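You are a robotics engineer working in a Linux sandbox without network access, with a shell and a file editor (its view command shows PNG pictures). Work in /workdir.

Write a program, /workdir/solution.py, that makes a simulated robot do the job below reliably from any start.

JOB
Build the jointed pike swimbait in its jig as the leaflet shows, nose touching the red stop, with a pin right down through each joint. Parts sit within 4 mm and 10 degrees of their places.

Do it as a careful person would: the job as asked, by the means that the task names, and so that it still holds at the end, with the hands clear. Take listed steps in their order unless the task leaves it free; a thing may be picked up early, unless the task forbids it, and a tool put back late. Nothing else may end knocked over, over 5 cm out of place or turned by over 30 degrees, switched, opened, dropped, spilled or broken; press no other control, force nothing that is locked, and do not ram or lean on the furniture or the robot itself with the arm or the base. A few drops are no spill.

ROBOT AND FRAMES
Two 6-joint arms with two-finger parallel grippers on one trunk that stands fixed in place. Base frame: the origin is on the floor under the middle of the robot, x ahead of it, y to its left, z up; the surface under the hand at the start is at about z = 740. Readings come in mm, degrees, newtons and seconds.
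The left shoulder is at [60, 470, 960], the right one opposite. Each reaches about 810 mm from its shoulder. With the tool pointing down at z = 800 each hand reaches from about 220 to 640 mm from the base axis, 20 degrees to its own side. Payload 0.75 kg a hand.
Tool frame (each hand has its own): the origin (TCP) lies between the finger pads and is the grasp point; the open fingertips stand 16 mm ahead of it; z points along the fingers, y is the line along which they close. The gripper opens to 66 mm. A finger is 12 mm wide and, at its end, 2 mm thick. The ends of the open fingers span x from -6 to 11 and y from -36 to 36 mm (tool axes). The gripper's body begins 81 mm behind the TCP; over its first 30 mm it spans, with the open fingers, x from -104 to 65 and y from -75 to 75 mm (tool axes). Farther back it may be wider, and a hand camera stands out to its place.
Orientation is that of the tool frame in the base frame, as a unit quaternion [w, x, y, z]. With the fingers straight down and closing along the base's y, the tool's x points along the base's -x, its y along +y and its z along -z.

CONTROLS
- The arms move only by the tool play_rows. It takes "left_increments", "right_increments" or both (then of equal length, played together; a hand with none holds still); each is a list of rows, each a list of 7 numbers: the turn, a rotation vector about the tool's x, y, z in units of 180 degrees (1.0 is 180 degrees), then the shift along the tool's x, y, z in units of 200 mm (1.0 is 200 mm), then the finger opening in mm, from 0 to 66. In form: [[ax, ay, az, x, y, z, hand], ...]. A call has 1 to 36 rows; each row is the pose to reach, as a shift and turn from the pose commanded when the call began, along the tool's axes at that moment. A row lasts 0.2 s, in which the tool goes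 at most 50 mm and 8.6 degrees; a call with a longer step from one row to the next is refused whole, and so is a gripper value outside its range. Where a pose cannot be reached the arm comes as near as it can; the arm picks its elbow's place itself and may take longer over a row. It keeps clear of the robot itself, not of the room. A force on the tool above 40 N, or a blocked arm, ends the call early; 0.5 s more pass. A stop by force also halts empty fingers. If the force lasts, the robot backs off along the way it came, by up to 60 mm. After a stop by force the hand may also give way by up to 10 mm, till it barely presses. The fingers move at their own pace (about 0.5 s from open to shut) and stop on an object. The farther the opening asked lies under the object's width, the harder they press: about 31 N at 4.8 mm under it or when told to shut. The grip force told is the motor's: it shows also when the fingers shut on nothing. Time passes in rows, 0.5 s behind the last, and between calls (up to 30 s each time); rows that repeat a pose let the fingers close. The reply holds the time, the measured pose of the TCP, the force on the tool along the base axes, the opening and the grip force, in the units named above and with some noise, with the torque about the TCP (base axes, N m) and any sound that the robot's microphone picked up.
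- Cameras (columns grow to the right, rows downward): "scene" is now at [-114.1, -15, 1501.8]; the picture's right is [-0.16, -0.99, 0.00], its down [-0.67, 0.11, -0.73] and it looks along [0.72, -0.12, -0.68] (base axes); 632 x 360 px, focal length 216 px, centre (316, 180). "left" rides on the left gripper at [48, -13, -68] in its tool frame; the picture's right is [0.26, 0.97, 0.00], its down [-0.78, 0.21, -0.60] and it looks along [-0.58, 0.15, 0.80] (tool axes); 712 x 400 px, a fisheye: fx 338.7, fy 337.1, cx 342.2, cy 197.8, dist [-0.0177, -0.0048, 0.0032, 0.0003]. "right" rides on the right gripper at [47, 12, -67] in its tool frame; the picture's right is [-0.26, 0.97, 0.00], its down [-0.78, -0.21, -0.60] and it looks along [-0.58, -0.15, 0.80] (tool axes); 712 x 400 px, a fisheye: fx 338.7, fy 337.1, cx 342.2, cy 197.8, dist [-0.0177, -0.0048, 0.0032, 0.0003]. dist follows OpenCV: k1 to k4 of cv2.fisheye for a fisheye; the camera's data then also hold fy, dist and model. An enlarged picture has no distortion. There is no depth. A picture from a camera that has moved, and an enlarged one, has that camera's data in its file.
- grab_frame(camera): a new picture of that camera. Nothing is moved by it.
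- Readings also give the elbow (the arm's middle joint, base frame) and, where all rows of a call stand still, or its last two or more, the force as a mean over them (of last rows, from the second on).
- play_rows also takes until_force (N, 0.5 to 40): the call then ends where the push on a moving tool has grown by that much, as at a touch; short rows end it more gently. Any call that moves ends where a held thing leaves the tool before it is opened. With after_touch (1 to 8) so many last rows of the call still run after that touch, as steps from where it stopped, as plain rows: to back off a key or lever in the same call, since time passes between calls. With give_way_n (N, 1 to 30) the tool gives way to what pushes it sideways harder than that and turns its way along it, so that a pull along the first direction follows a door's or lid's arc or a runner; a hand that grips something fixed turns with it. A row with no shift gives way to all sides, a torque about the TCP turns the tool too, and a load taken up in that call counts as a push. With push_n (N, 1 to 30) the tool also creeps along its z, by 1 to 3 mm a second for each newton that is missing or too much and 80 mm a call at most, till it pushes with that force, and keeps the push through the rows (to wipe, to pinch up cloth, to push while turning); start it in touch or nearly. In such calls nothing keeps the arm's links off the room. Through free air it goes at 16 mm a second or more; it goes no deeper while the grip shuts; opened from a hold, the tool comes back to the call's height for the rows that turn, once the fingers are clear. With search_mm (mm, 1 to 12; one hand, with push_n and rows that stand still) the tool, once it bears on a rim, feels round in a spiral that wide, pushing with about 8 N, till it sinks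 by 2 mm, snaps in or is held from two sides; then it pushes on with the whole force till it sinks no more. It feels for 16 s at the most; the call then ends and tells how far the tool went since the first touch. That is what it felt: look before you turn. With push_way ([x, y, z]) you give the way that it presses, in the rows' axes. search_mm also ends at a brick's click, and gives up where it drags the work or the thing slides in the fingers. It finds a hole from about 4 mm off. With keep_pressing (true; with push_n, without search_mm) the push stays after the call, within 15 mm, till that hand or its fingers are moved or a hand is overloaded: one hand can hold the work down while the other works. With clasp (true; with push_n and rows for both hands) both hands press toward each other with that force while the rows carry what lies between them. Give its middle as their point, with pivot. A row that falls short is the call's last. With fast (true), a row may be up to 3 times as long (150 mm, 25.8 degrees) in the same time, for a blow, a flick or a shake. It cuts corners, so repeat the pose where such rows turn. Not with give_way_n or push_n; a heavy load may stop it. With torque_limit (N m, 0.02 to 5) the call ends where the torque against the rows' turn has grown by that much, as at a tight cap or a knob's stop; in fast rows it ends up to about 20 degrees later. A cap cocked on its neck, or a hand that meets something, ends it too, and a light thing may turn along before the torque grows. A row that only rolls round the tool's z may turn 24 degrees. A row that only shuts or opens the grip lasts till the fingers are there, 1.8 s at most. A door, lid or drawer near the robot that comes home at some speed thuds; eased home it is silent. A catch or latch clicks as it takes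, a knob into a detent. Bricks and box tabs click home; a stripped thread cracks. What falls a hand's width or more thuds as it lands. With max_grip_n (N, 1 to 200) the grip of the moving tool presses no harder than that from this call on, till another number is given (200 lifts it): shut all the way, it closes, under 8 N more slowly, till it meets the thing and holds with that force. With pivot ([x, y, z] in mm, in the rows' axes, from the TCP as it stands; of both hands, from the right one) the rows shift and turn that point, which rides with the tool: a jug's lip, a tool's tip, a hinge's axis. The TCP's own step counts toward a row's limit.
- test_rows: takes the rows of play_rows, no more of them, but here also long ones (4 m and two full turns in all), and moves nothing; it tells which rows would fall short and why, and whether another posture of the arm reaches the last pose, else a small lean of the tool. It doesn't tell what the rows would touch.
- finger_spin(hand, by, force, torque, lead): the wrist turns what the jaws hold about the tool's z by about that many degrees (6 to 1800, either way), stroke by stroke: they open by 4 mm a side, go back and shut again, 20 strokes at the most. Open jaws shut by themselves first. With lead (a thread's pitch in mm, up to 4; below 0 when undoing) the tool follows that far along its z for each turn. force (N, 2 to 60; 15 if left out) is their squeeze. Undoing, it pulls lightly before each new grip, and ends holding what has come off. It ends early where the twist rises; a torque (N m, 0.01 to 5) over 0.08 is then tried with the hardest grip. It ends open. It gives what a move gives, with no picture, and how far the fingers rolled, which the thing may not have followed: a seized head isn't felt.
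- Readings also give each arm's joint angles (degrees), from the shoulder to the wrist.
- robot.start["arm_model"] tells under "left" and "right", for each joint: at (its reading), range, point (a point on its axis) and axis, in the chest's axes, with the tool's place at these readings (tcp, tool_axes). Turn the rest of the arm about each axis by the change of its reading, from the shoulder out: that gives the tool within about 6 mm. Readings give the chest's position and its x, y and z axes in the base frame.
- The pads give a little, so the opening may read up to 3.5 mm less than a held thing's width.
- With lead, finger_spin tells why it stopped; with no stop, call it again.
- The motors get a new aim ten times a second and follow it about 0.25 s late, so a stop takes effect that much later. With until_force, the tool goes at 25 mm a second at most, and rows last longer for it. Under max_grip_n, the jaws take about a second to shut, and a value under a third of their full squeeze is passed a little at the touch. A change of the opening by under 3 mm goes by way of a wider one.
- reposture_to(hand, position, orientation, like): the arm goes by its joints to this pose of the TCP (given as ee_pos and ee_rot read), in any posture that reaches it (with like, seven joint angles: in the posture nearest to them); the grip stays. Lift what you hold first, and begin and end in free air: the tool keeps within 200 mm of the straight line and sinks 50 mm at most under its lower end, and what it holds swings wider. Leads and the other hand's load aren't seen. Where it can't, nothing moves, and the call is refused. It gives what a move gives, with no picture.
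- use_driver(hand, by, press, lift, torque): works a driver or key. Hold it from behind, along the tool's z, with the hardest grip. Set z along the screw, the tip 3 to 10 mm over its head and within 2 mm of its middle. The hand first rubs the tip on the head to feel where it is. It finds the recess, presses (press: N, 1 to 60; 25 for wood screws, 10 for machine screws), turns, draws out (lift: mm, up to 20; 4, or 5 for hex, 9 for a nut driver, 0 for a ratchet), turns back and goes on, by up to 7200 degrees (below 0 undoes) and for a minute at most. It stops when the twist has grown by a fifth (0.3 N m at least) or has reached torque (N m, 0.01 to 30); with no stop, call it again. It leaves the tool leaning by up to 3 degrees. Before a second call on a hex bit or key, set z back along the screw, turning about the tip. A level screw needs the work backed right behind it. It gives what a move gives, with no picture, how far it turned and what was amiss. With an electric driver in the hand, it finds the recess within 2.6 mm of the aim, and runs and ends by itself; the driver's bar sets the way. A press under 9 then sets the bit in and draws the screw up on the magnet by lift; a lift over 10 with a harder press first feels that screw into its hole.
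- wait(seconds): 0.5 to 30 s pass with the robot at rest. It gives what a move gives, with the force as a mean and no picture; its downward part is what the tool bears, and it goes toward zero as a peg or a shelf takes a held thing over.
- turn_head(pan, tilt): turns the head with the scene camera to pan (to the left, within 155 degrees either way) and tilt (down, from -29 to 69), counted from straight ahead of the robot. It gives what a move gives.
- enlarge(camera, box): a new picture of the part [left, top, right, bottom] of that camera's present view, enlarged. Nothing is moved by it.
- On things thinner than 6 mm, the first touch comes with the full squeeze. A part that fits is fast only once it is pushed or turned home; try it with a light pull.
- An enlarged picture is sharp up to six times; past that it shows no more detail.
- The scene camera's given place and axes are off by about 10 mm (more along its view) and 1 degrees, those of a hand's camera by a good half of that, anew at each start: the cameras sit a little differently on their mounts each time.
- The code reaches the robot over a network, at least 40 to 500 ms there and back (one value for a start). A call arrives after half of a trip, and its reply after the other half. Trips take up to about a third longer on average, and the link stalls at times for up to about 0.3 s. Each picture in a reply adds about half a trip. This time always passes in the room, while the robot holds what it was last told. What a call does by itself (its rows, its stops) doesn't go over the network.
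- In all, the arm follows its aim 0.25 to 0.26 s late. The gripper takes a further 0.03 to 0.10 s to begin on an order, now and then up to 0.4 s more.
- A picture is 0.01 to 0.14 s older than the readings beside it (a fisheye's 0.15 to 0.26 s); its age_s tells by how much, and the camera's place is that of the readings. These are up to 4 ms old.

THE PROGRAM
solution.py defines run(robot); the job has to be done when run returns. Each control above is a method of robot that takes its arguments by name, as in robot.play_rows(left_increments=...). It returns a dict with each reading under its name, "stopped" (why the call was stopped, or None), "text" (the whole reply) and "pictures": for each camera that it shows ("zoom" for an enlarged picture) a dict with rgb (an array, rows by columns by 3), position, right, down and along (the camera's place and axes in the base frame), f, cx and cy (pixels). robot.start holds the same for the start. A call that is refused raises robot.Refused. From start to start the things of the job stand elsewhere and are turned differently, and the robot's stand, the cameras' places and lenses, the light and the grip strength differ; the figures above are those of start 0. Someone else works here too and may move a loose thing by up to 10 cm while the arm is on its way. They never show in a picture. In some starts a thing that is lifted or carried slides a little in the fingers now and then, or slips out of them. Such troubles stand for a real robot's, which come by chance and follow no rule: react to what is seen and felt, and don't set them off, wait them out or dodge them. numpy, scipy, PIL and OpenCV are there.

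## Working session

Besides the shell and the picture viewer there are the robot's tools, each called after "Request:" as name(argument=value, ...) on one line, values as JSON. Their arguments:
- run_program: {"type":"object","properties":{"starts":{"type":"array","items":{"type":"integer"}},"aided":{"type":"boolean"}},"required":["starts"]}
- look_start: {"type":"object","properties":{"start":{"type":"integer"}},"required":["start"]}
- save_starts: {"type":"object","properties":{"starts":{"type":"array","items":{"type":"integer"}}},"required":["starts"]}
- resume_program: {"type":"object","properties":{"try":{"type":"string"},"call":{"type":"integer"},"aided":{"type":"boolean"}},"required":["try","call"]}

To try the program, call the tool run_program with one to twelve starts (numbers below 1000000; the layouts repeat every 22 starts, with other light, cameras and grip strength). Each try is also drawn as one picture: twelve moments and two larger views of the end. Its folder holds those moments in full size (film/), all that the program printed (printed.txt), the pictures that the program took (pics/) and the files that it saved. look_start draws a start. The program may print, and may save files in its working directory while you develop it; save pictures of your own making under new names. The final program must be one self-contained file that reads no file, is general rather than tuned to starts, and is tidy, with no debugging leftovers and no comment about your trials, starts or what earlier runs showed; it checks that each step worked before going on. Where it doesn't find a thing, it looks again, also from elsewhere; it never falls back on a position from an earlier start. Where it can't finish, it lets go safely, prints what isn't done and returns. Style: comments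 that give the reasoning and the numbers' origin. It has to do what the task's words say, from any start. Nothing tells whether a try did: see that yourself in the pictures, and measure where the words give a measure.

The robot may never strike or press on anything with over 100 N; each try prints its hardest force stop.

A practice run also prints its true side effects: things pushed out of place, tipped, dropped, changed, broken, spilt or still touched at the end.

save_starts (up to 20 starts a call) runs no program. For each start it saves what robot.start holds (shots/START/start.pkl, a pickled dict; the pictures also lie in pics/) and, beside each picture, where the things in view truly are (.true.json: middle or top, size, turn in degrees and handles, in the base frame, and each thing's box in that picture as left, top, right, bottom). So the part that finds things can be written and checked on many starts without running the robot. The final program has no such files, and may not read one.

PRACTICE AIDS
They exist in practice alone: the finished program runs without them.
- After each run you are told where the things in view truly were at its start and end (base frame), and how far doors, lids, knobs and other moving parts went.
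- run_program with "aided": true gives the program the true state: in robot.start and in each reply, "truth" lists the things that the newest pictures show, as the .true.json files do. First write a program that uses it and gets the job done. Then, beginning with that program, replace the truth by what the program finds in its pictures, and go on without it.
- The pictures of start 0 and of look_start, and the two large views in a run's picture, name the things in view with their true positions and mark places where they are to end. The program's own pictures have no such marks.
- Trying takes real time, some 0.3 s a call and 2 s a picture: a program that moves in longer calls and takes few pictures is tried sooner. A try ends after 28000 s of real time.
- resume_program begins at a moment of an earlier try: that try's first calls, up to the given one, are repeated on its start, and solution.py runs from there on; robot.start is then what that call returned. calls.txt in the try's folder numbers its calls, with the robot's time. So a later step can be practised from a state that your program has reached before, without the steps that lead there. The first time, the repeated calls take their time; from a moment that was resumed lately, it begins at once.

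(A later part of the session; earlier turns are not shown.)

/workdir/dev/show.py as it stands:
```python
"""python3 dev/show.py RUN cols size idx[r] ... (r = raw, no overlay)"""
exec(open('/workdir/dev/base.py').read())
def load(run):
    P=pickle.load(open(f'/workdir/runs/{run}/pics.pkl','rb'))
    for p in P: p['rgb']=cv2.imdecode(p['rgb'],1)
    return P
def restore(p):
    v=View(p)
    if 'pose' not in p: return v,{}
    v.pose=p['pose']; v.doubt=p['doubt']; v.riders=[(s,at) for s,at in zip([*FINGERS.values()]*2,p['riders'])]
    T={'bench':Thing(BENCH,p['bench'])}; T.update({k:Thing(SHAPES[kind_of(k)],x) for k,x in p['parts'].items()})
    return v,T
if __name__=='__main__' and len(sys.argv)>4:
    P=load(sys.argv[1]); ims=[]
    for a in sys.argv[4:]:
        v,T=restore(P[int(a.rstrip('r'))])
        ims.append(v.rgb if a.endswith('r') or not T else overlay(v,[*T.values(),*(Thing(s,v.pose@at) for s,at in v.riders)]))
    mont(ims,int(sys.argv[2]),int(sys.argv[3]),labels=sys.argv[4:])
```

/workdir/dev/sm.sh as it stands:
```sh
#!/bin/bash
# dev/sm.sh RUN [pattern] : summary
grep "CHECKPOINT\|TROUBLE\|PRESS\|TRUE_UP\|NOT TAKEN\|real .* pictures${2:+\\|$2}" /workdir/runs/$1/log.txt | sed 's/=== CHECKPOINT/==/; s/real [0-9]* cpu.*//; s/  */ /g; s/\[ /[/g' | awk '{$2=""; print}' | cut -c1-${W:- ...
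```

Request:
run_program(starts=[92,94,95,96,98,102,103,104,105,106,107,111], aided=true)

```text
start 92: the program ran to its end; ended at 1050 s after 667 calls; force stops 0; side effects: none; picture: runs/034_start92/film.png
truly, at the start (base frame, mm): pike head middle [387.0, 75.0, 765.0], turned -167.0 degrees; pike chest segment middle [562.0, 203.0, 773.0], turned 66.0 degrees; pike belly segment middle [373.0, 193.0, 762.0], turned -39.0 degrees; pike tail segment middle [500.0, 429.0, 772.0], turned -30.0 degrees; tail fin middle [600.0, 122.0, 774.0], turned -90.0 degrees; dorsal fin middle [600.0, 28.0, 779.0], turned -90.0 degrees; swimbait jig middle [485.0, 97.0, 771.0], turned -90.0 degrees; swimbait board middle [530.0, 100.0, 756.0], turned -90.0 degrees; black lead middle [521.0, -365.0, 742.0]
truly, at the end (base frame, mm): pike head middle [484.0, 189.0, 790.0], turned -90.0 degrees; pike chest segment middle [484.0, 134.0, 791.0], turned -90.0 degrees; pike belly segment middle [484.0, 86.0, 791.0], turned -90.0 degrees; pike tail segment middle [485.0, 41.0, 790.0], turned -90.0 degrees; hinge pin middle [484.0, 158.0, 794.0], turned -135.0 degrees; hinge pin middle [484.0, 109.0, 794.0], turned -11.0 degrees; hinge pin middle [485.0, 63.0, 794.0], turned -124.0 degrees; tail fin middle [484.0, -6.0, 795.0], turned -92.0 degrees; dorsal fin middle [485.0, 39.0, 815.0], turned -90.0 degrees; yellow lead middle [520.0, 565.0, 742.0]; yellow lead middle [520.0, -450.0, 742.0]; black lead middle [521.0, 650.0, 742.0]; black lead middle [521.0, -365.0, 742.0]; yellow plug middle [648.0, 545.0, 747.0], turned -90.0 degrees; yellow plug middle [648.0, 585.0, 747.0], turned -90.0 degrees; black plug middle [646.0, 630.0, 747.0],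 turned -90.0 degrees
pin 3: no hand can bring the pin 3 to its place
pin 3: no hand can bring the pin 3 to its place
pin 3: no hand can bring the pin 3 to its place
pin 3: no hand can bring the pin 3 to its place
The swimbait is built.

start 94: the program ran to its end; ended at 1581 s after 756 calls; force stops 0; side effects: none; picture: runs/034_start94/film.png
truly, at the start (base frame, mm): pike head middle [369.0, 293.0, 752.0], turned 55.0 degrees; pike chest segment middle [556.0, 302.0, 773.0], turned -5.0 degrees; pike belly segment middle [550.0, -278.0, 773.0], turned -83.0 degrees; pike tail segment middle [395.0, 129.0, 761.0], turned 99.0 degrees; tail fin middle [600.0, 72.0, 774.0], turned -90.0 degrees; dorsal fin middle [600.0, -22.0, 779.0], turned -90.0 degrees; swimbait jig middle [485.0, 47.0, 771.0], turned -90.0 degrees; swimbait board middle [530.0, 50.0, 756.0], turned -90.0 degrees; black lead middle [521.0, -415.0, 742.0]
truly, at the end (base frame, mm): pike head middle [482.0, 140.0, 790.0], turned -90.0 degrees; pike chest segment middle [482.0, 84.0, 791.0], turned -89.0 degrees; pike belly segment middle [484.0, 36.0, 791.0], turned -89.0 degrees; pike tail segment middle [484.0, -9.0, 790.0], turned -91.0 degrees; hinge pin middle [482.0, 110.0, 794.0], turned -33.0 degrees; hinge pin middle [483.0, 59.0, 794.0], turned -30.0 degrees; hinge pin middle [484.0, 14.0, 794.0], turned 46.0 degrees; tail fin middle [485.0, -56.0, 793.0], turned -87.0 degrees; dorsal fin middle [484.0, -12.0, 815.0], turned -91.0 degrees; yellow lead middle [520.0, 515.0, 742.0]; yellow lead middle [520.0, -500.0, 742.0]; black lead middle [521.0, 600.0, 742.0]; black lead middle [521.0, -415.0, 742.0]; yellow plug middle [648.0, 535.0, 747.0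], turned -90.0 degrees; yellow plug middle [648.0, 495.0, 747.0], turned -90.0 degrees; black plug middle [646.0, 580.0, 747.0], turned -90.0 degrees
head: the left arm was stopped (stopped in row 21 (left hand): the held thing left the tool; the commanded pose is now the measured one)
head: the left arm was stopped (stopped in row 6 (left hand): the held thing left the tool; the commanded pose is now the measured one)
pin 2: no hand can bring the pin 2 to its place
pin 2: no hand can bring the pin 2 to its place
pin 2: no hand can bring the pin 2 to its place
pin 2: no hand can bring the pin 2 to its place
pin 3: no hand can bring the pin 3 to its place
pin 3: no hand can bring the pin 3 to its place
pin 3: no hand can bring the pin 3 to its place
pin 3: no hand can bring the pin 3 to its place
pin 3: no hand can bring the pin 3 to its place
The swimbait is built.

start 95: the program ran to its end; ended at 1496 s after 728 calls; force stops 0; side effects: none; picture: runs/034_start95/film.png
truly, at the start (base frame, mm): pike head middle [446.0, 310.0, 772.0], turned 139.0 degrees; pike chest segment middle [624.0, 370.0, 773.0], turned -8.0 degrees; pike belly segment middle [629.0, -263.0, 773.0], turned -1.0 degrees; pike tail segment middle [382.0, 202.0, 763.0], turned 11.0 degrees; tail fin middle [600.0, 72.0, 774.0], turned -90.0 degrees; dorsal fin middle [600.0, -22.0, 779.0], turned -90.0 degrees; swimbait jig middle [485.0, 47.0, 771.0], turned -90.0 degrees; swimbait board middle [530.0, 50.0, 756.0], turned -90.0 degrees; black lead middle [521.0, -415.0, 742.0]
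truly, at the end (base frame, mm): pike head middle [483.0, 139.0, 790.0], turned -90.0 degrees; pike chest segment middle [483.0, 83.0, 791.0], turned -90.0 degrees; pike belly segment middle [485.0, 35.0, 791.0], turned -89.0 degrees; pike tail segment middle [485.0, -10.0, 790.0], turned -89.0 degrees; hinge pin middle [482.0, 109.0, 794.0], turned 15.0 degrees; hinge pin middle [483.0, 59.0, 794.0], turned -79.0 degrees; hinge pin middle [485.0, 14.0, 794.0], turned -11.0 degrees; tail fin middle [487.0, -57.0, 793.0], turned -87.0 degrees; dorsal fin middle [485.0, -12.0, 815.0], turned -89.0 degrees; yellow lead middle [520.0, 515.0, 742.0]; yellow lead middle [520.0, -500.0, 742.0]; black lead middle [521.0, 600.0, 742.0]; black lead middle [521.0, -415.0, 742.0]; yellow plug middle [648.0, 495.0, 747.0], turned -90.0 degrees; yellow plug middle [648.0, -520.0, 747.0], turned -90.0 degrees; yellow plug middle [648.0, -480.0, 747.0], turned -90.0 degrees
pin 2: no hand can bring the pin 2 to its place
pin 2: no hand can bring the pin 2 to its place
pin 2: no hand can bring the pin 2 to its place
pin 2: no hand can bring the pin 2 to its place
pin 3: no hand can bring the pin 3 to its place
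pin 3: no hand can bring the pin 3 to its place
pin 3: no hand can bring the pin 3 to its place
pin 3: no hand can bring the pin 3 to its place
The swimbait is built.

start 96: the program ran to its end; ended at 2167 s after 1154 calls; force stops 0; side effects: none; picture: runs/034_start96/film.png
truly, at the start (base frame, mm): pike head middle [385.0, 85.0, 761.0], turned -126.0 degrees; pike chest segment middle [477.0, 366.0, 766.0], turned -71.0 degrees; pike belly segment middle [386.0, -34.0, 766.0], turned 5.0 degrees; pike tail segment middle [625.0, 121.0, 772.0], turned 125.0 degrees; hinge pin middle [559.0, -189.0, 772.0], turned -90.0 degrees; hinge pin middle [559.0, -224.0, 772.0], turned -90.0 degrees; hinge pin middle [559.0, -259.0, 772.0], turned -90.0 degrees; tail fin middle [600.0, 23.0, 774.0], turned -90.0 degrees; swimbait jig middle [485.0, -2.0, 771.0], turned -90.0 degrees; swimbait board middle [530.0, 0.0, 756.0], turned -90.0 degrees; black lead middle [521.0, -465.0, 742.0]; yellow lead middle [521.0, -550.0, 742.0]; swimbait leaflet middle [790.0, -68.0, 873.0], turned -87.0 degrees
truly, at the end (base frame, mm): pike head middle [483.0, 89.0, 790.0], turned -90.0 degrees; pike chest segment middle [484.0, 34.0, 791.0], turned -89.0 degrees; pike belly segment middle [485.0, -14.0, 791.0], turned -89.0 degrees; pike tail segment middle [486.0, -59.0, 790.0], turned -87.0 degrees; hinge pin middle [483.0, 59.0, 794.0], turned -6.0 degrees; hinge pin middle [485.0, 9.0, 794.0], turned -32.0 degrees; hinge pin middle [485.0, -36.0, 794.0], turned -125.0 degrees; tail fin middle [486.0, -106.0, 793.0], turned -91.0 degrees; dorsal fin middle [486.0, -62.0, 815.0], turned -87.0 degrees; black lead middle [521.0, 550.0, 742.0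]; yellow lead middle [521.0, -550.0, 742.0]; yellow lead middle [520.0, 465.0, 742.0]; black lead middle [521.0, -465.0, 742.0]; black plug middle [645.0, 530.0, 747.0], turned -90.0 degrees; black plug middle [645.0, 570.0, 747.0], turned -90.0 degrees; yellow plug middle [648.0, 485.0, 747.0], turned -90.0 degrees
pin 2: no hand can bring the pin 2 to its place
pin 2: no hand can bring the pin 2 to its place
pin 2: no hand can bring the pin 2 to its place
pin 2: no hand can bring the pin 2 to its place
pin 2: the pin 2 is nowhere to be seen
pin 2: the pin 2 is nowhere to be seen
pin 3: no hand can bring the pin 3 to its place
pin 3: no hand can bring the pin 3 to its place
pin 3: no hand can bring the pin 3 to its place
pin 3: no hand can bring the pin 3 to its place
pin 3: the pin 3 is nowhere to be seen
pin 3: the pin 3 is nowhere to be seen
pin 3: the left hand finds no place to look from
The swimbait is built.

start 98: the program ran to its end; ended at 1551 s after 860 calls; force stops 0; side effects: none; picture: runs/034_start98/film.png
truly, at the start (base frame, mm): pike head middle [556.0, 422.0, 761.0], turned 30.0 degrees; pike chest segment middle [488.0, 433.0, 754.0], turned 23.0 degrees; pike belly segment middle [441.0, -239.0, 773.0], turned -97.0 degrees; pike tail segment middle [414.0, 298.0, 772.0], turned -161.0 degrees; tail fin middle [600.0, 72.0, 774.0], turned -90.0 degrees; dorsal fin middle [600.0, -22.0, 779.0], turned -90.0 degrees; swimbait jig middle [485.0, 47.0, 771.0], turned -90.0 degrees; swimbait board middle [530.0, 50.0, 756.0], turned -90.0 degrees; black lead middle [521.0, -415.0, 742.0]
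truly, at the end (base frame, mm): pike head middle [483.0, 139.0, 790.0], turned -89.0 degrees; pike chest segment middle [484.0, 83.0, 791.0], turned -89.0 degrees; pike belly segment middle [485.0, 36.0, 791.0], turned -90.0 degrees; pike tail segment middle [485.0, -9.0, 790.0], turned -90.0 degrees; hinge pin middle [483.0, 108.0, 794.0], turned 11.0 degrees; hinge pin middle [485.0, 59.0, 794.0], turned -59.0 degrees; hinge pin middle [485.0, 14.0, 794.0], turned -78.0 degrees; tail fin middle [484.0, -56.0, 793.0], turned -93.0 degrees; dorsal fin middle [485.0, -12.0, 815.0], turned -90.0 degrees; yellow lead middle [520.0, 515.0, 742.0]; yellow lead middle [520.0, -500.0, 742.0]; black lead middle [521.0, 600.0, 742.0]; black lead middle [521.0, -415.0, 742.0]; black plug middle [646.0, 580.0, 747.0], turned -90.0 degrees; yellow plug middle [648.0, 535.0, 747.0], turned -90.0 degrees; yellow plug middle [648.0, -520.0, 747.0], turned -90.0 degrees
pin 2: no hand can bring the pin 2 to its place
pin 2: no hand can bring the pin 2 to its place
pin 2: no hand can bring the pin 2 to its place
pin 2: no hand can bring the pin 2 to its place
pin 2: the pin 2 is nowhere to be seen
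pin 3: no hand can bring the pin 3 to its place
pin 3: no hand can bring the pin 3 to its place
pin 3: no hand can bring the pin 3 to its place
pin 3: no hand can bring the pin 3 to its place
The swimbait is built.

start 102: the program ran to its end; ended at 773 s after 508 calls; force stops 0; side effects: none; picture: runs/034_start102/film.png
truly, at the start (base frame, mm): pike head middle [563.0, 397.0, 772.0], turned 90.0 degrees; pike chest segment middle [609.0, 249.0, 773.0], turned 28.0 degrees; pike belly segment middle [462.0, -167.0, 773.0], turned -158.0 degrees; pike tail segment middle [382.0, 182.0, 761.0], turned 31.0 degrees; hinge pin middle [559.0, -124.0, 772.0], turned -90.0 degrees; hinge pin middle [559.0, -159.0, 772.0], turned -90.0 degrees; tail fin middle [600.0, 122.0, 774.0], turned -90.0 degrees; swimbait jig middle [485.0, 97.0, 771.0], turned -90.0 degrees; swimbait board middle [530.0, 100.0, 756.0], turned -90.0 degrees; black lead middle [521.0, -365.0, 742.0]
truly, at the end (base frame, mm): pike head middle [483.0, 189.0, 790.0], turned -89.0 degrees; pike chest segment middle [484.0, 133.0, 791.0], turned -89.0 degrees; pike belly segment middle [486.0, 86.0, 791.0], turned -90.0 degrees; pike tail segment middle [485.0, 41.0, 790.0], turned -90.0 degrees; hinge pin middle [483.0, 158.0, 794.0], turned -122.0 degrees; hinge pin middle [485.0, 109.0, 794.0], turned -9.0 degrees; hinge pin middle [486.0, 64.0, 794.0], turned -101.0 degrees; tail fin middle [486.0, -6.0, 793.0], turned -88.0 degrees; dorsal fin middle [485.0, 39.0, 815.0], turned -91.0 degrees; yellow lead middle [520.0, 565.0, 742.0]; yellow lead middle [520.0, -450.0, 742.0]; black lead middle [521.0, 650.0, 742.0]; black lead middle [521.0, -365.0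, 742.0]; yellow plug middle [648.0, 545.0, 747.0], turned -90.0 degrees; yellow plug middle [648.0, 585.0, 747.0], turned -90.0 degrees; black plug middle [646.0, 630.0, 747.0], turned -90.0 degrees
pin 1: the fingers shut to 0.2 mm instead of on the pin 1
The swimbait is built.

start 103: the program ran to its end; ended at 1430 s after 764 calls; force stops 0; side effects: none; picture: runs/034_start103/film.png
truly, at the start (base frame, mm): pike head middle [642.0, 346.0, 772.0], turned 132.0 degrees; pike chest segment middle [522.0, 270.0, 773.0], turned 71.0 degrees; pike belly segment middle [385.0, 31.0, 762.0], turned -169.0 degrees; pike tail segment middle [372.0, 176.0, 761.0], turned -134.0 degrees; hinge pin middle [559.0, -139.0, 772.0], turned -90.0 degrees; tail fin middle [600.0, 72.0, 774.0], turned -90.0 degrees; dorsal fin middle [600.0, -22.0, 779.0], turned -90.0 degrees; swimbait jig middle [485.0, 47.0, 771.0], turned -90.0 degrees; swimbait board middle [530.0, 50.0, 756.0], turned -90.0 degrees; black lead middle [521.0, -415.0, 742.0]
truly, at the end (base frame, mm): pike head middle [483.0, 139.0, 790.0], turned -90.0 degrees; pike chest segment middle [484.0, 83.0, 791.0], turned -89.0 degrees; pike belly segment middle [486.0, 36.0, 791.0], turned -89.0 degrees; pike tail segment middle [487.0, -9.0, 790.0], turned -89.0 degrees; hinge pin middle [482.0, 108.0, 794.0], turned -56.0 degrees; hinge pin middle [484.0, 58.0, 794.0], turned -61.0 degrees; hinge pin middle [486.0, 14.0, 794.0], turned 5.0 degrees; tail fin middle [487.0, -56.0, 793.0], turned -91.0 degrees; dorsal fin middle [487.0, -11.0, 815.0], turned -90.0 degrees; yellow lead middle [520.0, 515.0, 742.0]; black lead middle [521.0, 600.0, 742.0]; yellow lead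 middle [520.0, -500.0, 742.0]; black lead middle [521.0, -415.0, 742.0]; yellow plug middle [648.0, 535.0, 747.0], turned -90.0 degrees; black plug middle [646.0, 580.0, 747.0], turned -90.0 degrees; yellow plug middle [648.0, 495.0, 747.0], turned -90.0 degrees
pin 2: no hand can bring the pin 2 to its place
pin 2: no hand can bring the pin 2 to its place
pin 2: no hand can bring the pin 2 to its place
pin 2: no hand can bring the pin 2 to its place
pin 2: the pin 2 is nowhere to be seen
pin 3: no hand can bring the pin 3 to its place
pin 3: no hand can bring the pin 3 to its place
pin 3: no hand can bring the pin 3 to its place
pin 3: no hand can bring the pin 3 to its place
The swimbait is built.

start 104: the program ran to its end; ended at 642 s after 390 calls; force stops 0; side effects: none; picture: runs/034_start104/film.png
truly, at the start (base frame, mm): pike head middle [407.0, 291.0, 772.0], turned 54.0 degrees; pike chest segment middle [572.0, 289.0, 773.0], turned -9.0 degrees; pike belly segment middle [372.0, 95.0, 762.0], turned -109.0 degrees; pike tail segment middle [607.0, 371.0, 772.0], turned -136.0 degrees; hinge pin middle [559.0, -139.0, 772.0], turned -90.0 degrees; hinge pin middle [559.0, -174.0, 772.0], turned -90.0 degrees; hinge pin middle [559.0, -209.0, 772.0], turned -90.0 degrees; tail fin middle [600.0, 72.0, 774.0], turned -90.0 degrees; swimbait jig middle [485.0, 47.0, 771.0], turned -90.0 degrees; swimbait board middle [530.0, 50.0, 756.0], turned -90.0 degrees; black lead middle [521.0, -415.0, 742.0]; black plug middle [646.0, -395.0, 747.0], turned -90.0 degrees; yellow lead middle [520.0, -500.0, 742.0]; black plug middle [646.0, -435.0, 747.0], turned -90.0 degrees
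truly, at the end (base frame, mm): pike head middle [488.0, 141.0, 790.0], turned -87.0 degrees; pike chest segment middle [490.0, 85.0, 791.0], turned -87.0 degrees; pike belly segment middle [495.0, 30.0, 789.0], turned -80.0 degrees; pike tail segment middle [496.0, -40.0, 783.0], turned -79.0 degrees; hinge pin middle [491.0, 61.0, 794.0], turned -8.0 degrees; hinge pin middle [349.0, -65.0, 743.0], turned 83.0 degrees; tail fin middle [600.0, 73.0, 774.0], turned -90.0 degrees; dorsal fin middle [600.0, -21.0, 779.0], turned -90.0 degrees; yellow lead middle [520.0, 515.0, 742.0]; yellow lead middle [520.0, -500.0, 742.0]; black lead middle [521.0, 600.0, 742.0]; black lead middle [521.0, -415.0, 742.0]; yellow plug middle [648.0, 535.0, 747.0], turned -90.0 degrees; yellow plug middle [648.0, -520.0, 747.0], turned -90.0 degrees; yellow plug middle [648.0, -480.0, 747.0], turned -90.0 degrees; black plug middle [646.0, 620.0, 747.0], turned -90.0 degrees
pin 3: the right hand stays 6 mm off its goal
pin 3: the right hand stays 6 mm off its goal
pin 3: the right arm was stopped (stopped in row 1 (right hand): the held thing left the tool; the commanded pose is now the measured one)
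pin 3: the fingers shut to 38.4 mm instead of on the tail
pin 3: the fingers shut to 38.1 mm instead of on the tail
pin 3: the fingers shut to 18.3 mm instead of on the tail
pin 3: no hand can bring the pin 3 to its place
pin 3: no hand can bring the pin 3 to its place
Not done: the pin 3 is not in; the tail fin is not in; the dorsal fin is not in.

start 105: the program ran to its end; ended at 1188 s after 695 calls; force stops 0; side effects: none; picture: runs/034_start105/film.png
truly, at the start (base frame, mm): pike head middle [615.0, 177.0, 772.0], turned 123.0 degrees; pike chest segment middle [633.0, 348.0, 773.0], turned -179.0 degrees; pike belly segment middle [368.0, -11.0, 762.0], turned 29.0 degrees; pike tail segment middle [461.0, 240.0, 772.0], turned -57.0 degrees; tail fin middle [600.0, 72.0, 774.0], turned -90.0 degrees; dorsal fin middle [600.0, -22.0, 779.0], turned -90.0 degrees; swimbait jig middle [485.0, 47.0, 771.0], turned -90.0 degrees; swimbait board middle [530.0, 50.0, 756.0], turned -90.0 degrees; black lead middle [521.0, -415.0, 742.0]
truly, at the end (base frame, mm): pike head middle [485.0, 139.0, 790.0], turned -91.0 degrees; pike chest segment middle [484.0, 83.0, 791.0], turned -91.0 degrees; pike belly segment middle [485.0, 36.0, 791.0], turned -89.0 degrees; pike tail segment middle [487.0, -9.0, 790.0], turned -89.0 degrees; hinge pin middle [485.0, 109.0, 794.0], turned -31.0 degrees; hinge pin middle [483.0, 59.0, 794.0], turned -156.0 degrees; hinge pin middle [486.0, 14.0, 794.0], turned -123.0 degrees; tail fin middle [487.0, -56.0, 793.0], turned -90.0 degrees; dorsal fin middle [487.0, -11.0, 815.0], turned -89.0 degrees; yellow lead middle [520.0, -500.0, 742.0]; yellow lead middle [520.0, 515.0, 742.0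]; black lead middle [521.0, 600.0, 742.0]; black lead middle [521.0, -415.0, 742.0]; yellow plug middle [648.0, -520.0, 747.0], turned -90.0 degrees; yellow plug middle [648.0, -480.0, 747.0], turned -90.0 degrees; yellow plug middle [648.0, 535.0, 747.0], turned -90.0 degrees
pin 2: no hand can bring the pin 2 to its place
pin 2: no hand can bring the pin 2 to its place
pin 2: no hand can bring the pin 2 to its place
pin 2: no hand can bring the pin 2 to its place
pin 3: no hand can bring the pin 3 to its place
pin 3: no hand can bring the pin 3 to its place
pin 3: no hand can bring the pin 3 to its place
pin 3: no hand can bring the pin 3 to its place
The swimbait is built.

start 106: the program ran to its end; ended at 1061 s after 643 calls; force stops 0; side effects: none; picture: runs/034_start106/film.png
truly, at the start (base frame, mm): pike head middle [370.0, 156.0, 752.0], turned -80.0 degrees; pike chest segment middle [538.0, 409.0, 762.0], turned 165.0 degrees; pike belly segment middle [364.0, 84.0, 753.0], turned -108.0 degrees; pike tail segment middle [417.0, 341.0, 772.0], turned -68.0 degrees; tail fin middle [600.0, 72.0, 774.0], turned -90.0 degrees; dorsal fin middle [600.0, -22.0, 779.0], turned -90.0 degrees; swimbait jig middle [485.0, 47.0, 771.0], turned -90.0 degrees; swimbait board middle [530.0, 50.0, 756.0], turned -90.0 degrees
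truly, at the end (base frame, mm): pike head middle [483.0, 139.0, 790.0], turned -90.0 degrees; pike chest segment middle [483.0, 83.0, 791.0], turned -90.0 degrees; pike belly segment middle [483.0, 36.0, 791.0], turned -90.0 degrees; pike tail segment middle [483.0, -9.0, 790.0], turned -88.0 degrees; hinge pin middle [482.0, 108.0, 794.0], turned -34.0 degrees; hinge pin middle [483.0, 59.0, 794.0], turned -57.0 degrees; hinge pin middle [483.0, 14.0, 794.0], turned -146.0 degrees; tail fin middle [484.0, -56.0, 794.0], turned -89.0 degrees; dorsal fin middle [483.0, -11.0, 815.0], turned -90.0 degrees; yellow lead middle [520.0, 515.0, 742.0]; black lead middle [521.0, 600.0, 742.0]; yellow lead middle [520.0, -500.0, 742.0]; black lead middle [521.0, -415.0, 742.0]; yellow plug middle [648.0, 535.0, 747.0], turned -90.0 degrees; black plug middle [646.0, 580.0, 747.0], turned -90.0 degrees; yellow plug middle [648.0, 495.0, 747.0], turned -90.0 degrees
pin 3: no hand can bring the pin 3 to its place
pin 3: no hand can bring the pin 3 to its place
pin 3: no hand can bring the pin 3 to its place
pin 3: no hand can bring the pin 3 to its place
The swimbait is built.

start 107: the program ran to its end; ended at 1442 s after 727 calls; force stops 0; side effects: none; picture: runs/034_start107/film.png
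truly, at the start (base frame, mm): pike head middle [587.0, 369.0, 772.0], turned 106.0 degrees; pike chest segment middle [471.0, 361.0, 773.0], turned -125.0 degrees; pike belly segment middle [380.0, -3.0, 762.0], turned -105.0 degrees; pike tail segment middle [389.0, 97.0, 761.0], turned 151.0 degrees; hinge pin middle [559.0, -139.0, 772.0], turned -90.0 degrees; hinge pin middle [559.0, -174.0, 772.0], turned -90.0 degrees; hinge pin middle [559.0, -209.0, 772.0], turned -90.0 degrees; tail fin middle [600.0, 72.0, 774.0], turned -90.0 degrees; swimbait jig middle [485.0, 47.0, 771.0], turned -90.0 degrees; swimbait board middle [530.0, 50.0, 756.0], turned -90.0 degrees; black lead middle [521.0, -415.0, 742.0]
truly, at the end (base frame, mm): pike head middle [483.0, 139.0, 790.0], turned -90.0 degrees; pike chest segment middle [483.0, 83.0, 791.0], turned -90.0 degrees; pike belly segment middle [484.0, 36.0, 791.0], turned -89.0 degrees; pike tail segment middle [487.0, -9.0, 790.0], turned -88.0 degrees; hinge pin middle [483.0, 108.0, 794.0], turned -15.0 degrees; hinge pin middle [483.0, 59.0, 794.0], turned -79.0 degrees; hinge pin middle [485.0, 14.0, 794.0], turned -122.0 degrees; tail fin middle [486.0, -56.0, 793.0], turned -93.0 degrees; dorsal fin middle [487.0, -11.0, 815.0], turned -89.0 degrees; yellow lead middle [520.0, 515.0, 742.0]; yellow lead middle [520.0, -500.0, 742.0]; black lead middle [521.0, 600.0, 742.0]; black lead middle [521.0, -415.0, 742.0]; yellow plug middle [648.0, 495.0, 747.0], turned -90.0 degrees; yellow plug middle [648.0, -520.0, 747.0], turned -90.0 degrees; yellow plug middle [648.0, -480.0, 747.0], turned -90.0 degrees
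pin 2: no hand can bring the pin 2 to its place
pin 2: no hand can bring the pin 2 to its place
pin 2: no hand can bring the pin 2 to its place
pin 2: no hand can bring the pin 2 to its place
pin 3: no hand can bring the pin 3 to its place
pin 3: no hand can bring the pin 3 to its place
pin 3: no hand can bring the pin 3 to its place
pin 3: no hand can bring the pin 3 to its place
pin 3: no hand can bring the pin 3 to its place
The swimbait is built.

start 111: the program ran to its end; ended at 593 s after 356 calls; force stops 0; side effects: none; picture: runs/034_start111/film.png
truly, at the start (base frame, mm): pike head middle [455.0, 333.0, 772.0], turned -76.0 degrees; pike chest segment middle [609.0, 330.0, 773.0], turned -9.0 degrees; pike belly segment middle [442.0, -223.0, 773.0], turned 150.0 degrees; pike tail segment middle [519.0, 341.0, 772.0], turned -115.0 degrees; tail fin middle [600.0, 72.0, 774.0], turned -90.0 degrees; dorsal fin middle [600.0, -22.0, 779.0], turned -90.0 degrees; swimbait jig middle [485.0, 47.0, 771.0], turned -90.0 degrees; black lead middle [521.0, -415.0, 742.0]; swimbait board middle [530.0, 50.0, 756.0], turned -90.0 degrees
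truly, at the end (base frame, mm): pike head middle [483.0, 139.0, 790.0], turned -90.0 degrees; pike chest segment middle [483.0, 83.0, 791.0], turned -90.0 degrees; pike belly segment middle [484.0, 36.0, 791.0], turned -91.0 degrees; pike tail segment middle [484.0, -8.0, 790.0], turned -91.0 degrees; hinge pin middle [483.0, 109.0, 794.0], turned -50.0 degrees; hinge pin middle [483.0, 59.0, 794.0], turned -57.0 degrees; hinge pin middle [337.0, -64.0, 743.0], turned -91.0 degrees; tail fin middle [600.0, 72.0, 774.0], turned -90.0 degrees; dorsal fin middle [600.0, -22.0, 779.0], turned -90.0 degrees; yellow lead middle [520.0, 515.0, 742.0]; yellow lead middle [520.0, -500.0, 742.0]; black lead middle [521.0, 600.0, 742.0]; black lead middle [521.0, -415.0, 742.0]; yellow plug middle [648.0, -520.0, 747.0], turned -90.0 degrees; yellow plug middle [648.0, -480.0, 747.0], turned -90.0 degrees; black plug middle [646.0, -435.0, 747.0], turned -90.0 degrees
pin 3: no hand can bring the pin 3 to its place
pin 3: no hand can bring the pin 3 to its place
pin 3: no hand can bring the pin 3 to its place
pin 3: no hand can bring the pin 3 to its place
pin 3: no hand can bring the pin 3 to its place
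pin 3: no hand can bring the pin 3 to its place
pin 3: no hand can bring the pin 3 to its place
pin 3: no hand can bring the pin 3 to its place
Not done: the pin 3 is not in; the tail fin is not in; the dorsal fin is not in.
```

```bash
cd /workdir; cat dev/lg.sh; grep -n "CHECKPOINT\|TROUBLE" runs/034_start111/log.txt | cut -c1-100 | head -12; awk '/CHECKPOINT pin 3/{f=1} f' runs/034_start111/log.txt | grep -v "align\|glide" | cut -c1-190 | head -24
```

```text
#!/bin/bash
# dev/lg.sh RUN from to [extra grep -v pattern]
awk -v a=$2 -v b=$3 '($1+0>=a && $1+0<=b) || $1+0==0' /workdir/runs/$1/log.txt | grep -v "align pic\|^    \+[a-z~^]\|^  File\|${4:-zzzz}" | cut -c1-${W:-175}
16:  22   68.2 === CHECKPOINT head real 203 cpu 30
48:  50  101.6 === CHECKPOINT chest real 262 cpu 32
83:  82  139.2 === CHECKPOINT pin 1 real 324 cpu 33
125: 123  195.3 === CHECKPOINT belly real 413 cpu 37
160: 150  235.8 === CHECKPOINT pin 2 real 466 cpu 39
200: 191  290.3 === CHECKPOINT tail real 539 cpu 45
235: 221  334.8 === CHECKPOINT pin 3 real 608 cpu 48
255: 238  355.7 TROUBLE no hand can bring the pin 3 to its place
257: 239  361.9 === CHECKPOINT pin 3 real 649 cpu 53
259: 239  361.9 TROUBLE no hand can bring the pin 3 to its place
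260: 239  361.9 === CHECKPOINT pin 3 real 659 cpu 57
262: 239  361.9 TROUBLE no hand can bring the pin 3 to its place
 221  334.8 === CHECKPOINT pin 3 real 608 cpu 48
 221  334.8 TRUTH head [38. -2. 21.] y0 t0; chest seg [94. -2. 22.] y0 t0; belly seg [141.  -1.  22.] y-1 t0; tail segm [185.  -1.  21.] y-1 t0; hinge pin [68. -2. 25.] y40 t0; hinge pin [11
 221  334.8 take pin 3 right at [ 0.  0. -3.] tilt 25 camera down
 222  339.2 travel r [387.8  72.2  87.9] r[-123.9  103.9   27.5] miss [-2.6 -0.1  1.4] q [ 31.  35.  81. -14.  43.  30.] F[-4.  -2.8  1. ] w65.8 g0
 223  339.2 track pin 3 pics [49] 0.68 [385.5  75.1  23.4] r[-0.1 -2.4  0.1] moved [-0.2  0.9 -0.1 -2.4  0.1  0.1]
 224  341.1 settle r None 1 miss [ 0.6 -1.4 -1.3] F[ 0.5 -1.   1.2] w23.1 g0
 225  341.1 track pin 3 pics [50] 0.70 [385.4  75.4  23.8] r[-0.4 -2.6  0.2] moved [ 0.2  0.1  0.4 -0.1  0.3  0.1]
 230  346.0 settle r None 5 miss [ 0.4 -0.7 -1.7] F[1.4 0.  1.1] w23.1 g0
 232  348.1 sink r True 2 miss [ 0.6 -1.7 -0.5] F[ 0.5 -1.1  1.6] w23.1 g0
 233  349.3 fingers r F[-2.5 -2.5  3.5] w6.6 g27
 237  354.0 draw_out True 4 F[ 0.3 -0.2 -2.7] w6.6 g27
 238  355.7 TROUBLE no hand can bring the pin 3 to its place
 239  361.9 === CHECKPOINT pin 3 real 649 cpu 53
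 239  361.9 TRUTH head [38. -2. 21.] y0 t0; chest seg [94. -2. 22.] y0 t0; belly seg [141.  -1.  22.] y-1 t0; tail segm [185.  -1.  21.] y-1 t0; hinge pin [68. -2. 25.] y40 t0; hinge pin [11
 239  361.9 TROUBLE no hand can bring the pin 3 to its place
 239  361.9 === CHECKPOINT pin 3 real 659 cpu 57
 239  361.9 TRUTH head [38. -2. 21.] y0 t0; chest seg [94. -2. 22.] y0 t0; belly seg [141.  -1.  22.] y-1 t0; tail segm [185.  -1.  21.] y-1 t0; hinge pin [68. -2. 25.] y40 t0; hinge pin [11
 239  361.9 TROUBLE no hand can bring the pin 3 to its place
 239  361.9 === CHECKPOINT pin 3 real 664 cpu 61
 239  361.9 TRUTH head [38. -2. 21.] y0 t0; chest seg [94. -2. 22.] y0 t0; belly seg [141.  -1.  22.] y-1 t0; tail segm [185.  -1.  21.] y-1 t0; hinge pin [68. -2. 25.] y40 t0; hinge pin [11
 239  361.9 TROUBLE no hand can bring the pin 3 to its place
 240  377.2 travel r [ 239.7 -144.7   71.3] r[-127.3  127.2   -0. ] miss [-0.3  2.2 -0.1] q [55. 37. 77. -2. 68. 57.] F[-3.  -3.6  1.1] w6.6 g27
 252  389.8 sink r False 12 miss [-0.8  1.9 34.6] F[ 1.4 -0.5  5.4] w6.6 g27
 253  390.8 sink r False 1 miss [ 0.3  6.  31.7] F[2.7 0.7 6. ] w6.6 g27
```

```bash
cd /workdir && awk '/CHECKPOINT pin 3/{f=1} f' runs/034_start104/log.txt | grep -v "align\|TRUTH" | cut -c1-190 | head -50
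```

```text
 261  451.1 === CHECKPOINT pin 3 real 740 cpu 54
 261  451.1 TRUE_UP tail {}
 262  456.8 take tail right at [27.  0. 22.] tilt 30 camera down
 263  461.1 travel r [186.6  -6.5  87.8] r[173.9  -3.4 -46.2] miss [0.1 0.8 3.6] q [ 40.  49.  56.  27.  59. -59.] F[-5.7 -4.8  1.3] w65.9 g0
 265  463.3    glide r miss [ 0.5  0.6 -1.9] F[-0.8 -0.1  1.6] w39.1 g0 
 265  463.3 settle r None 1 miss [ 0.5  0.6 -1.9] F[-0.8 -0.1  1.6] w39.1 g0
 266  463.3 track tail pics [54] 0.26 [154.6 -21.   -0.7] r[-1.5 -0.1 -0.5] moved [-14.2   1.7  -0.7   0.2   0.9   1.6]
 267  465.4    glide r miss [-1.6  2.2  7.7] F[0.1 0.4 7. ] w39.0 g0 
 268  466.4    glide r miss [-1.   2.6  5.8] F[-4.2 -5.   9.8] w39.1 g0 
 269  467.4    glide r miss [-1.2  3.   5.8] F[ 0.9 -1.1 12.1] w38.8 g0 
 270  468.3    glide r miss [-1.2  3.6  5.2] F[ 2.9  1.8 14.7] w39.0 g0 
 271  469.2    glide r miss [-1.   2.7  5.5] F[ 1.8 -0.8 12.1] w39.7 g2 
 272  470.1    glide r miss [-0.8  2.7  5.4] F[ 8.   3.7 13.4] w39.5 g2 
 273  471.0    glide r miss [-0.8  2.7  5.4] F[ 4.7  2.3 13.7] w39.5 g2 
 274  471.9    glide r miss [-0.7  2.7  5.4] F[ 4.8  1.5 13.6] w39.6 g2 
 274  471.9 TROUBLE the right hand stays 6 mm off its goal
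 275  474.0    glide r miss [  1.2 -15.7 -22.2] F[ 0.2 -0.3 -1.4] w39.2 g0 
 275  474.0 === CHECKPOINT pin 3 real 763 cpu 55
 275  474.0 TRUE_UP tail {}
 275  474.0 take tail right at [27.  0. 22.] tilt 30 camera up
 277  480.8 travel r [191.   -6.7  85.3] r[  -3.  -150.2    0.1] miss [-0.8  0.5  2.4] q [ 40.  49.  56.  27.  59. 120.] F[1.6 1.4 1.9] w65.8 g0
 278  480.8 track tail pics [55] 0.31 [157.3  -5.   -0.4] r[-1.4  0.1  3.3] moved [ 3.6 -0.9 -0.5  0.4  0.8  5.3]
 279  482.9    glide r miss [-0.6  0.1  1.7] F[0.7 1.3 1. ] w39.1 g0 
 279  482.9 settle r None 1 miss [-0.6  0.1  1.7] F[0.7 1.3 1. ] w39.1 g0
 280  482.9 track tail pics [56] 0.29 [156.1  -4.6  -0.9] r[-1.8 -0.6  2.7] moved [ 3.9  0.5 -0.6 -0.3  1.2  4.8]
 281  484.8    glide r miss [-1.5  1.6  6.8] F[-0.1  0.1  5.7] w39.2 g0 
 282  485.7    glide r miss [-2.6  3.4  6.7] F[-4.8 -4.4  7.6] w39.2 g0 
 283  486.7    glide r miss [-2.4  4.7  6.1] F[ 2.3  1.3 13. ] w39.0 g1 
 284  487.6    glide r miss [-1.7  0.5  6. ] F[ 1.1  0.8 14.4] w39.4 g1 
 285  488.5    glide r miss [-0.9  0.8  5.9] F[-2.1 -1.8 13.6] w38.9 g0 
 287  490.3    glide r miss [-1.5  1.1  5.9] F[-0.4  0.2 13.5] w38.9 g0 
 288  491.2    glide r miss [-1.8  1.2  5.9] F[ 0.3  1.9 13.8] w38.9 g0 
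 288  491.2 TROUBLE the right hand stays 6 mm off its goal
 289  493.3    glide r miss [  7.1  -2.2 -18.6] F[-0.4  0.5 -2.3] w38.9 g0 
 289  493.3 === CHECKPOINT pin 3 real 784 cpu 56
 289  493.3 TRUE_UP tail {}
 289  493.3 take tail right at [27.  0. 22.] tilt 30 camera up
 290  494.9 travel r [191.   -6.7  85.3] r[  -3.  -150.2    0.1] miss [1.6 1.2 0.5] q [ 40.  49.  57.  27.  59. 120.] F[ 2.2  1.9 -2.7] w65.9 g0
 291  494.9 track tail pics [57] 0.19 [148.9  -1.4   0.1] r[ -1.6  -0.6 -10. ] moved [ 0.8  8.   0.4 -0.4  0.9 -7.9]
 292  496.9    glide r miss [-0.2 -0.9 -0.3] F[0.5 0.  1.9] w39.3 g0 
 292  496.9 settle r None 1 miss [-0.2 -0.9 -0.3] F[0.5 0.  1.9] w39.3 g0
 293  496.9 track tail pics [58] 0.22 [154.3 -22.1  -0.9] r[ 0.5 -0.4  0.4] moved [-15.6   2.1  -0.7  -0.2  -1.1   2.5]
 294  498.8    glide r miss [-1.  -2.1 -0.1] F[0.7 0.4 1.5] w39.3 g0 
 295  499.7 settle r None 2 miss [-1.1  0.1  0.1] F[-5.7 -4.4  1.5] w39.3 g0
 299  504.1 sink r False 4 miss [-2.7  0.8  1.1] F[2.2 1.7 4.7] w39.5 g2
 300  505.4 REPLY play_rows stopped in row 1 (right hand): the held thing left the tool; the commanded pose is now the measured one ["right joints allow a turn about the tool's z of: [60.0, 
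 300  505.4 TROUBLE the right arm was stopped (stopped in row 1 (right hand): the held thing left the tool; the commanded pose is now the measured one)
 301  507.6    glide r miss [  1.8  -3.6 -10.9] F[ 1.1  0.5 -2.6] w39.1 g0 
 301  507.6 === CHECKPOINT pin 3 real 799 cpu 57
 301  507.6 TRUE_UP tail {}
```

```bash
cd /workdir && dev/sm.sh 034_start104; awk '/CHECKPOINT pin 2/{f=1} /CHECKPOINT pin 3/{f=0} f' runs/034_start104/log.txt | grep -v "align\|settle\|fingers" | cut -c1-230 | tail -42; python3 dev/show.py 034_start104 3 500 48 49 50 51 52 53
```

```text
22  == head|50  == chest|76  == pin 1|150  == belly|183  == pin 2|229  == tail|261  == pin 3|261  TRUE_UP tail {}|274  TROUBLE the right hand stays 6 mm off its goal|275  == pin 3|275  TRUE_UP tail {}|288  TROUBLE the right hand stays 6 mm off its goal|289  == pin 3|289  TRUE_UP tail {}|300  TROUBLE the right arm was stopped (stopped in row 1 (right hand): the held thing left the tool; the comma|301  == pin 3|301  TRUE_UP tail {}|316  TROUBLE the fingers shut to 38.4 mm instead of on the tail|316  == pin 3|316  TRUE_UP tail {}|328  TROUBLE the fingers shut to 38.1 mm instead of on the tail|328  == pin 3|328  TRUE_UP tail {}|339  TROUBLE the fingers shut to 18.3 mm instead of on the tail|340  == pin 3|340  TRUE_UP tail {}|373  TROUBLE no hand can bring the pin 3 to its place|374  == pin 3|374  TROUBLE no hand can bring the pin 3 to its place|390  == end|390  real 976 s, 70 pictures|
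 195  342.5    glide r miss [ 1.4 -0.5 -2.1] F[-0.7  0.2 -4.7] w6.3 g33  held [349.9  75.6  31.2] r[ 0.4 -0.  79.8]
 196  343.8    glide r miss [0.5 1.1 1.8] F[ 2.8  2.8 -3. ] w6.3 g33  held [349.   77.1  39. ] r[ 0.8 -0.4 80.5]
 197  344.9    glide r miss [-1.3 -0.4  0.9] F[ 3.7  2.5 -4.1] w6.3 g32  held [347.2  75.6  45.9] r[ 1.  -0.4 80.2]
 197  344.9 draw_out True 4 F[ 3.7  2.5 -4.1] w6.3 g32
 198  346.6    glide r miss [-0.7 -0.2  0.1] F[ 3.6  2.2 -3.6] w6.3 g33  held [346.5  75.4  88. ] r[ 1.4 -0.6 80.2]
 201  360.9 travel r [132.5  -4.  108.9] r[ -20.6 -124.7   -8.1] miss [-0.8 -1.2  1.5] q [ 43.  46.  70.  60.  30. 105.] F[-4.8 -4.1  0.8] w6.3 g33
 203  364.3 land r False 1 miss [-0.7  2.1  9.7] F[-3.2 -2.7  2.2] w6.3 g33
 208  373.0 grip pin 2 pics [43, 44] 0.79 moved (tool axes) [ 0.7  0.2 -1.6 -0.6 -0.4 -0.6]
 208  373.0 SIGHT pin 2 True [43, 44] tip [-0.1  3.  23.1] axis [-0.7  0.8] host [62.5 -1.   0.5] r[-0.3  0.1  1.3] ['0.80', '0.89', '0.84', '0.81']
 212  381.4 sink r True 3 miss [-0.6  1.7  0. ] F[0.7 1.2 1.2] w6.3 g33
 214  385.4 sink r True 1 miss [-0.4 -0.3 -0.8] F[-3.3 -2.6  2.2] w6.3 g33
 214  385.4 land r True 6 miss [-0.4 -0.3 -0.8] F[-3.3 -2.6  2.2] w6.3 g33
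 216  385.4 grip pin 2 pics [45, 46] 0.78 moved (tool axes) [ 0.  -0.1  0.2  0.1 -0.3 -0. ]
 216  385.4 SIGHT pin 2 True [45, 46] tip [-0.  -0.3  7.2] axis [-0.3  0.5] host [62.5 -0.8  0.6] r[-0.2  0.1  1.2] ['0.77', '0.88', '0.85', '0.80']
 222  393.6 sink r True 6 miss [ 0.3 -0.7  0.9] F[0.8 0.8 1.9] w6.3 g33
 225  396.9 sink r True 3 miss [ 1.2 -1.9 -1.7] F[-2.1 -2.4  2.6] w6.3 g33
 228  400.8    glide r miss [ 1.3 -2.4 -2.7] F[ 0.4 -0.3 -2.5] w23.3 g0 
 229  400.8 review [47] 0.69 [37.7 -0.7 22. ] [95.2 -0.8 23.3] [140.1  -3.4  22.4] nose 0.9
 229  400.8 PROUD pin 2 0.0 [47] 0.70 [120.1  -0.9  47.2] r[-0.8 -0.4 -0.2]
 229  400.8 === CHECKPOINT tail real 665 cpu 50
 229  400.8 TRUTH head [39. -1. 21.] y3 t0; chest seg [96. -1. 22.] y0 t0; belly seg [155.   5.  18.] y2 t64; hinge pin [69.  0. 25.] y58 t0; hinge pin [258. -17.  68.] y-153 t77; hinge pin [121.   0.  25.] y80 t0;
 229  400.8 take tail left at [27.  0. 22.] tilt 34 camera down
 230  407.9 travel l [-200.   124.8   69. ] r[ 52.5 136.8   2.7] miss [ 2.4  0.4 -1.4] q [  2.  60.  40. -35.  92. 135.] F[-10.2   0.2   1. ] w65.6 g0
 231  407.9 track tail pics [48] 0.69 [-212.6  142.   -19. ] r[ -0.7   0.4 -46.8] moved [-2.  -1.8 -0.7  0.3 -0.  -0.4]
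 232  410.0    glide l miss [1.1 0.  0.7] F[2.1 0.9 1.2] w38.6 g0 
 233  410.0 track tail pics [49] 0.66 [-212.6  141.7  -18. ] r[ -1.3   1.  -46.6] moved [-0.1 -0.4  0.9  0.7  0.3  0.2]
 234  412.1    glide l miss [ 0.  -2.2 -4.6] F[-5.4 -0.1  1.4] w38.6 g0 
 239  417.6 sink l True 4 miss [1.1 0.2 0.3] F[5.2 0.  0.7] w38.6 g0
 241  421.0    glide l miss [-0.8 -0.1 -1.6] F[-0.1 -0.3 -2.4] w21.6 g33  held [-211.7  143.5   40.8] r[ 12.3  -4.6 -39.5]
 243  429.5 travel l [201.8  -4.2  85.2] r[ -0.1 150.7   0.3] miss [0.4 1.7 1.3] q [-42.  57.  42. -26.  63.  53.] F[-7.9  7.4 -0.3] w21.6 g33
 244  429.5 grip tail pics [50] 0.75 moved (tool axes) [-0.5  0.6 -3.3 -0.4  0.8 -2.2]
 245  432.7    glide l miss [-1.1 -1.  -1.5] F[-1.1  0.9  0.2] w21.6 g32  held [175.6  -5.3  12.6] r[-0.4  0.1  0.1]
 246  432.7 grip tail pics [51] 0.78 moved (tool axes) [ 0.2 -0.3 -0.6  0.2 -0.5  1.1]
 246  432.7 review [51] 0.45 [37.7 -0.7 22. ] [95.6 -0.5 23.3] [140.6  -4.   22.5] nose 0.9
 249  437.3 sink l False 2 miss [ 3.2 -1.  11.6] F[ 1.2 -1.5  5. ] w21.4 g33
 251  439.8    glide l miss [ 0.5 -0.9 -1.9] F[-0.8 -1.3  1.7] w22.2 g6  held [174.9  -5.6   5.7] r[ 0.1 -0.  -0.1]
 252  441.3    glide l miss [ 3.  -2.9  0.2] F[  7.7 -10.5  -1.8] w22.2 g5  held [171.4  -7.5   7.8] r[-0.  -0.  -0.3]
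 253  443.0    glide l miss [ 7.2 -6.3  4.5] F[  6.9 -11.5  -0.6] w22.2 g6  held [169.8 -10.8  11.8] r[ 0.2 -0.7 -0.5]
 260  451.1    glide l miss [-0.1 -0.3 -0.3] F[ 0.8  0.7 -2.7] w38.8 g0 
 261  451.1 track tail pics [52] 0.26 [156.5  -5.7  -0.1] r[-0.4 -0.2 -2. ] moved [-1.7  0.7  0.  -0.2  0.4 -2. ]
 261  451.1 review [52] 0.30 [36.7 -0.7 22. ] [92.9 -0.5 23.3] [142.4  -5.4  22.6] [184.3  -6.5  21.3] nose 0.0
 261  451.1 HOME tail misfit 2.9 [-0.  -2.5  0.6] r[-0.3  0.2  2.6] [61.8 -0.6  0.9] r[-0.2  0.2 -0.1] [113.9  -5.1   0.2] r[-3.8  0.  -3.6] [156.4  -5.7  -0.1] r[-0.6 -0.3 -2.1]
```

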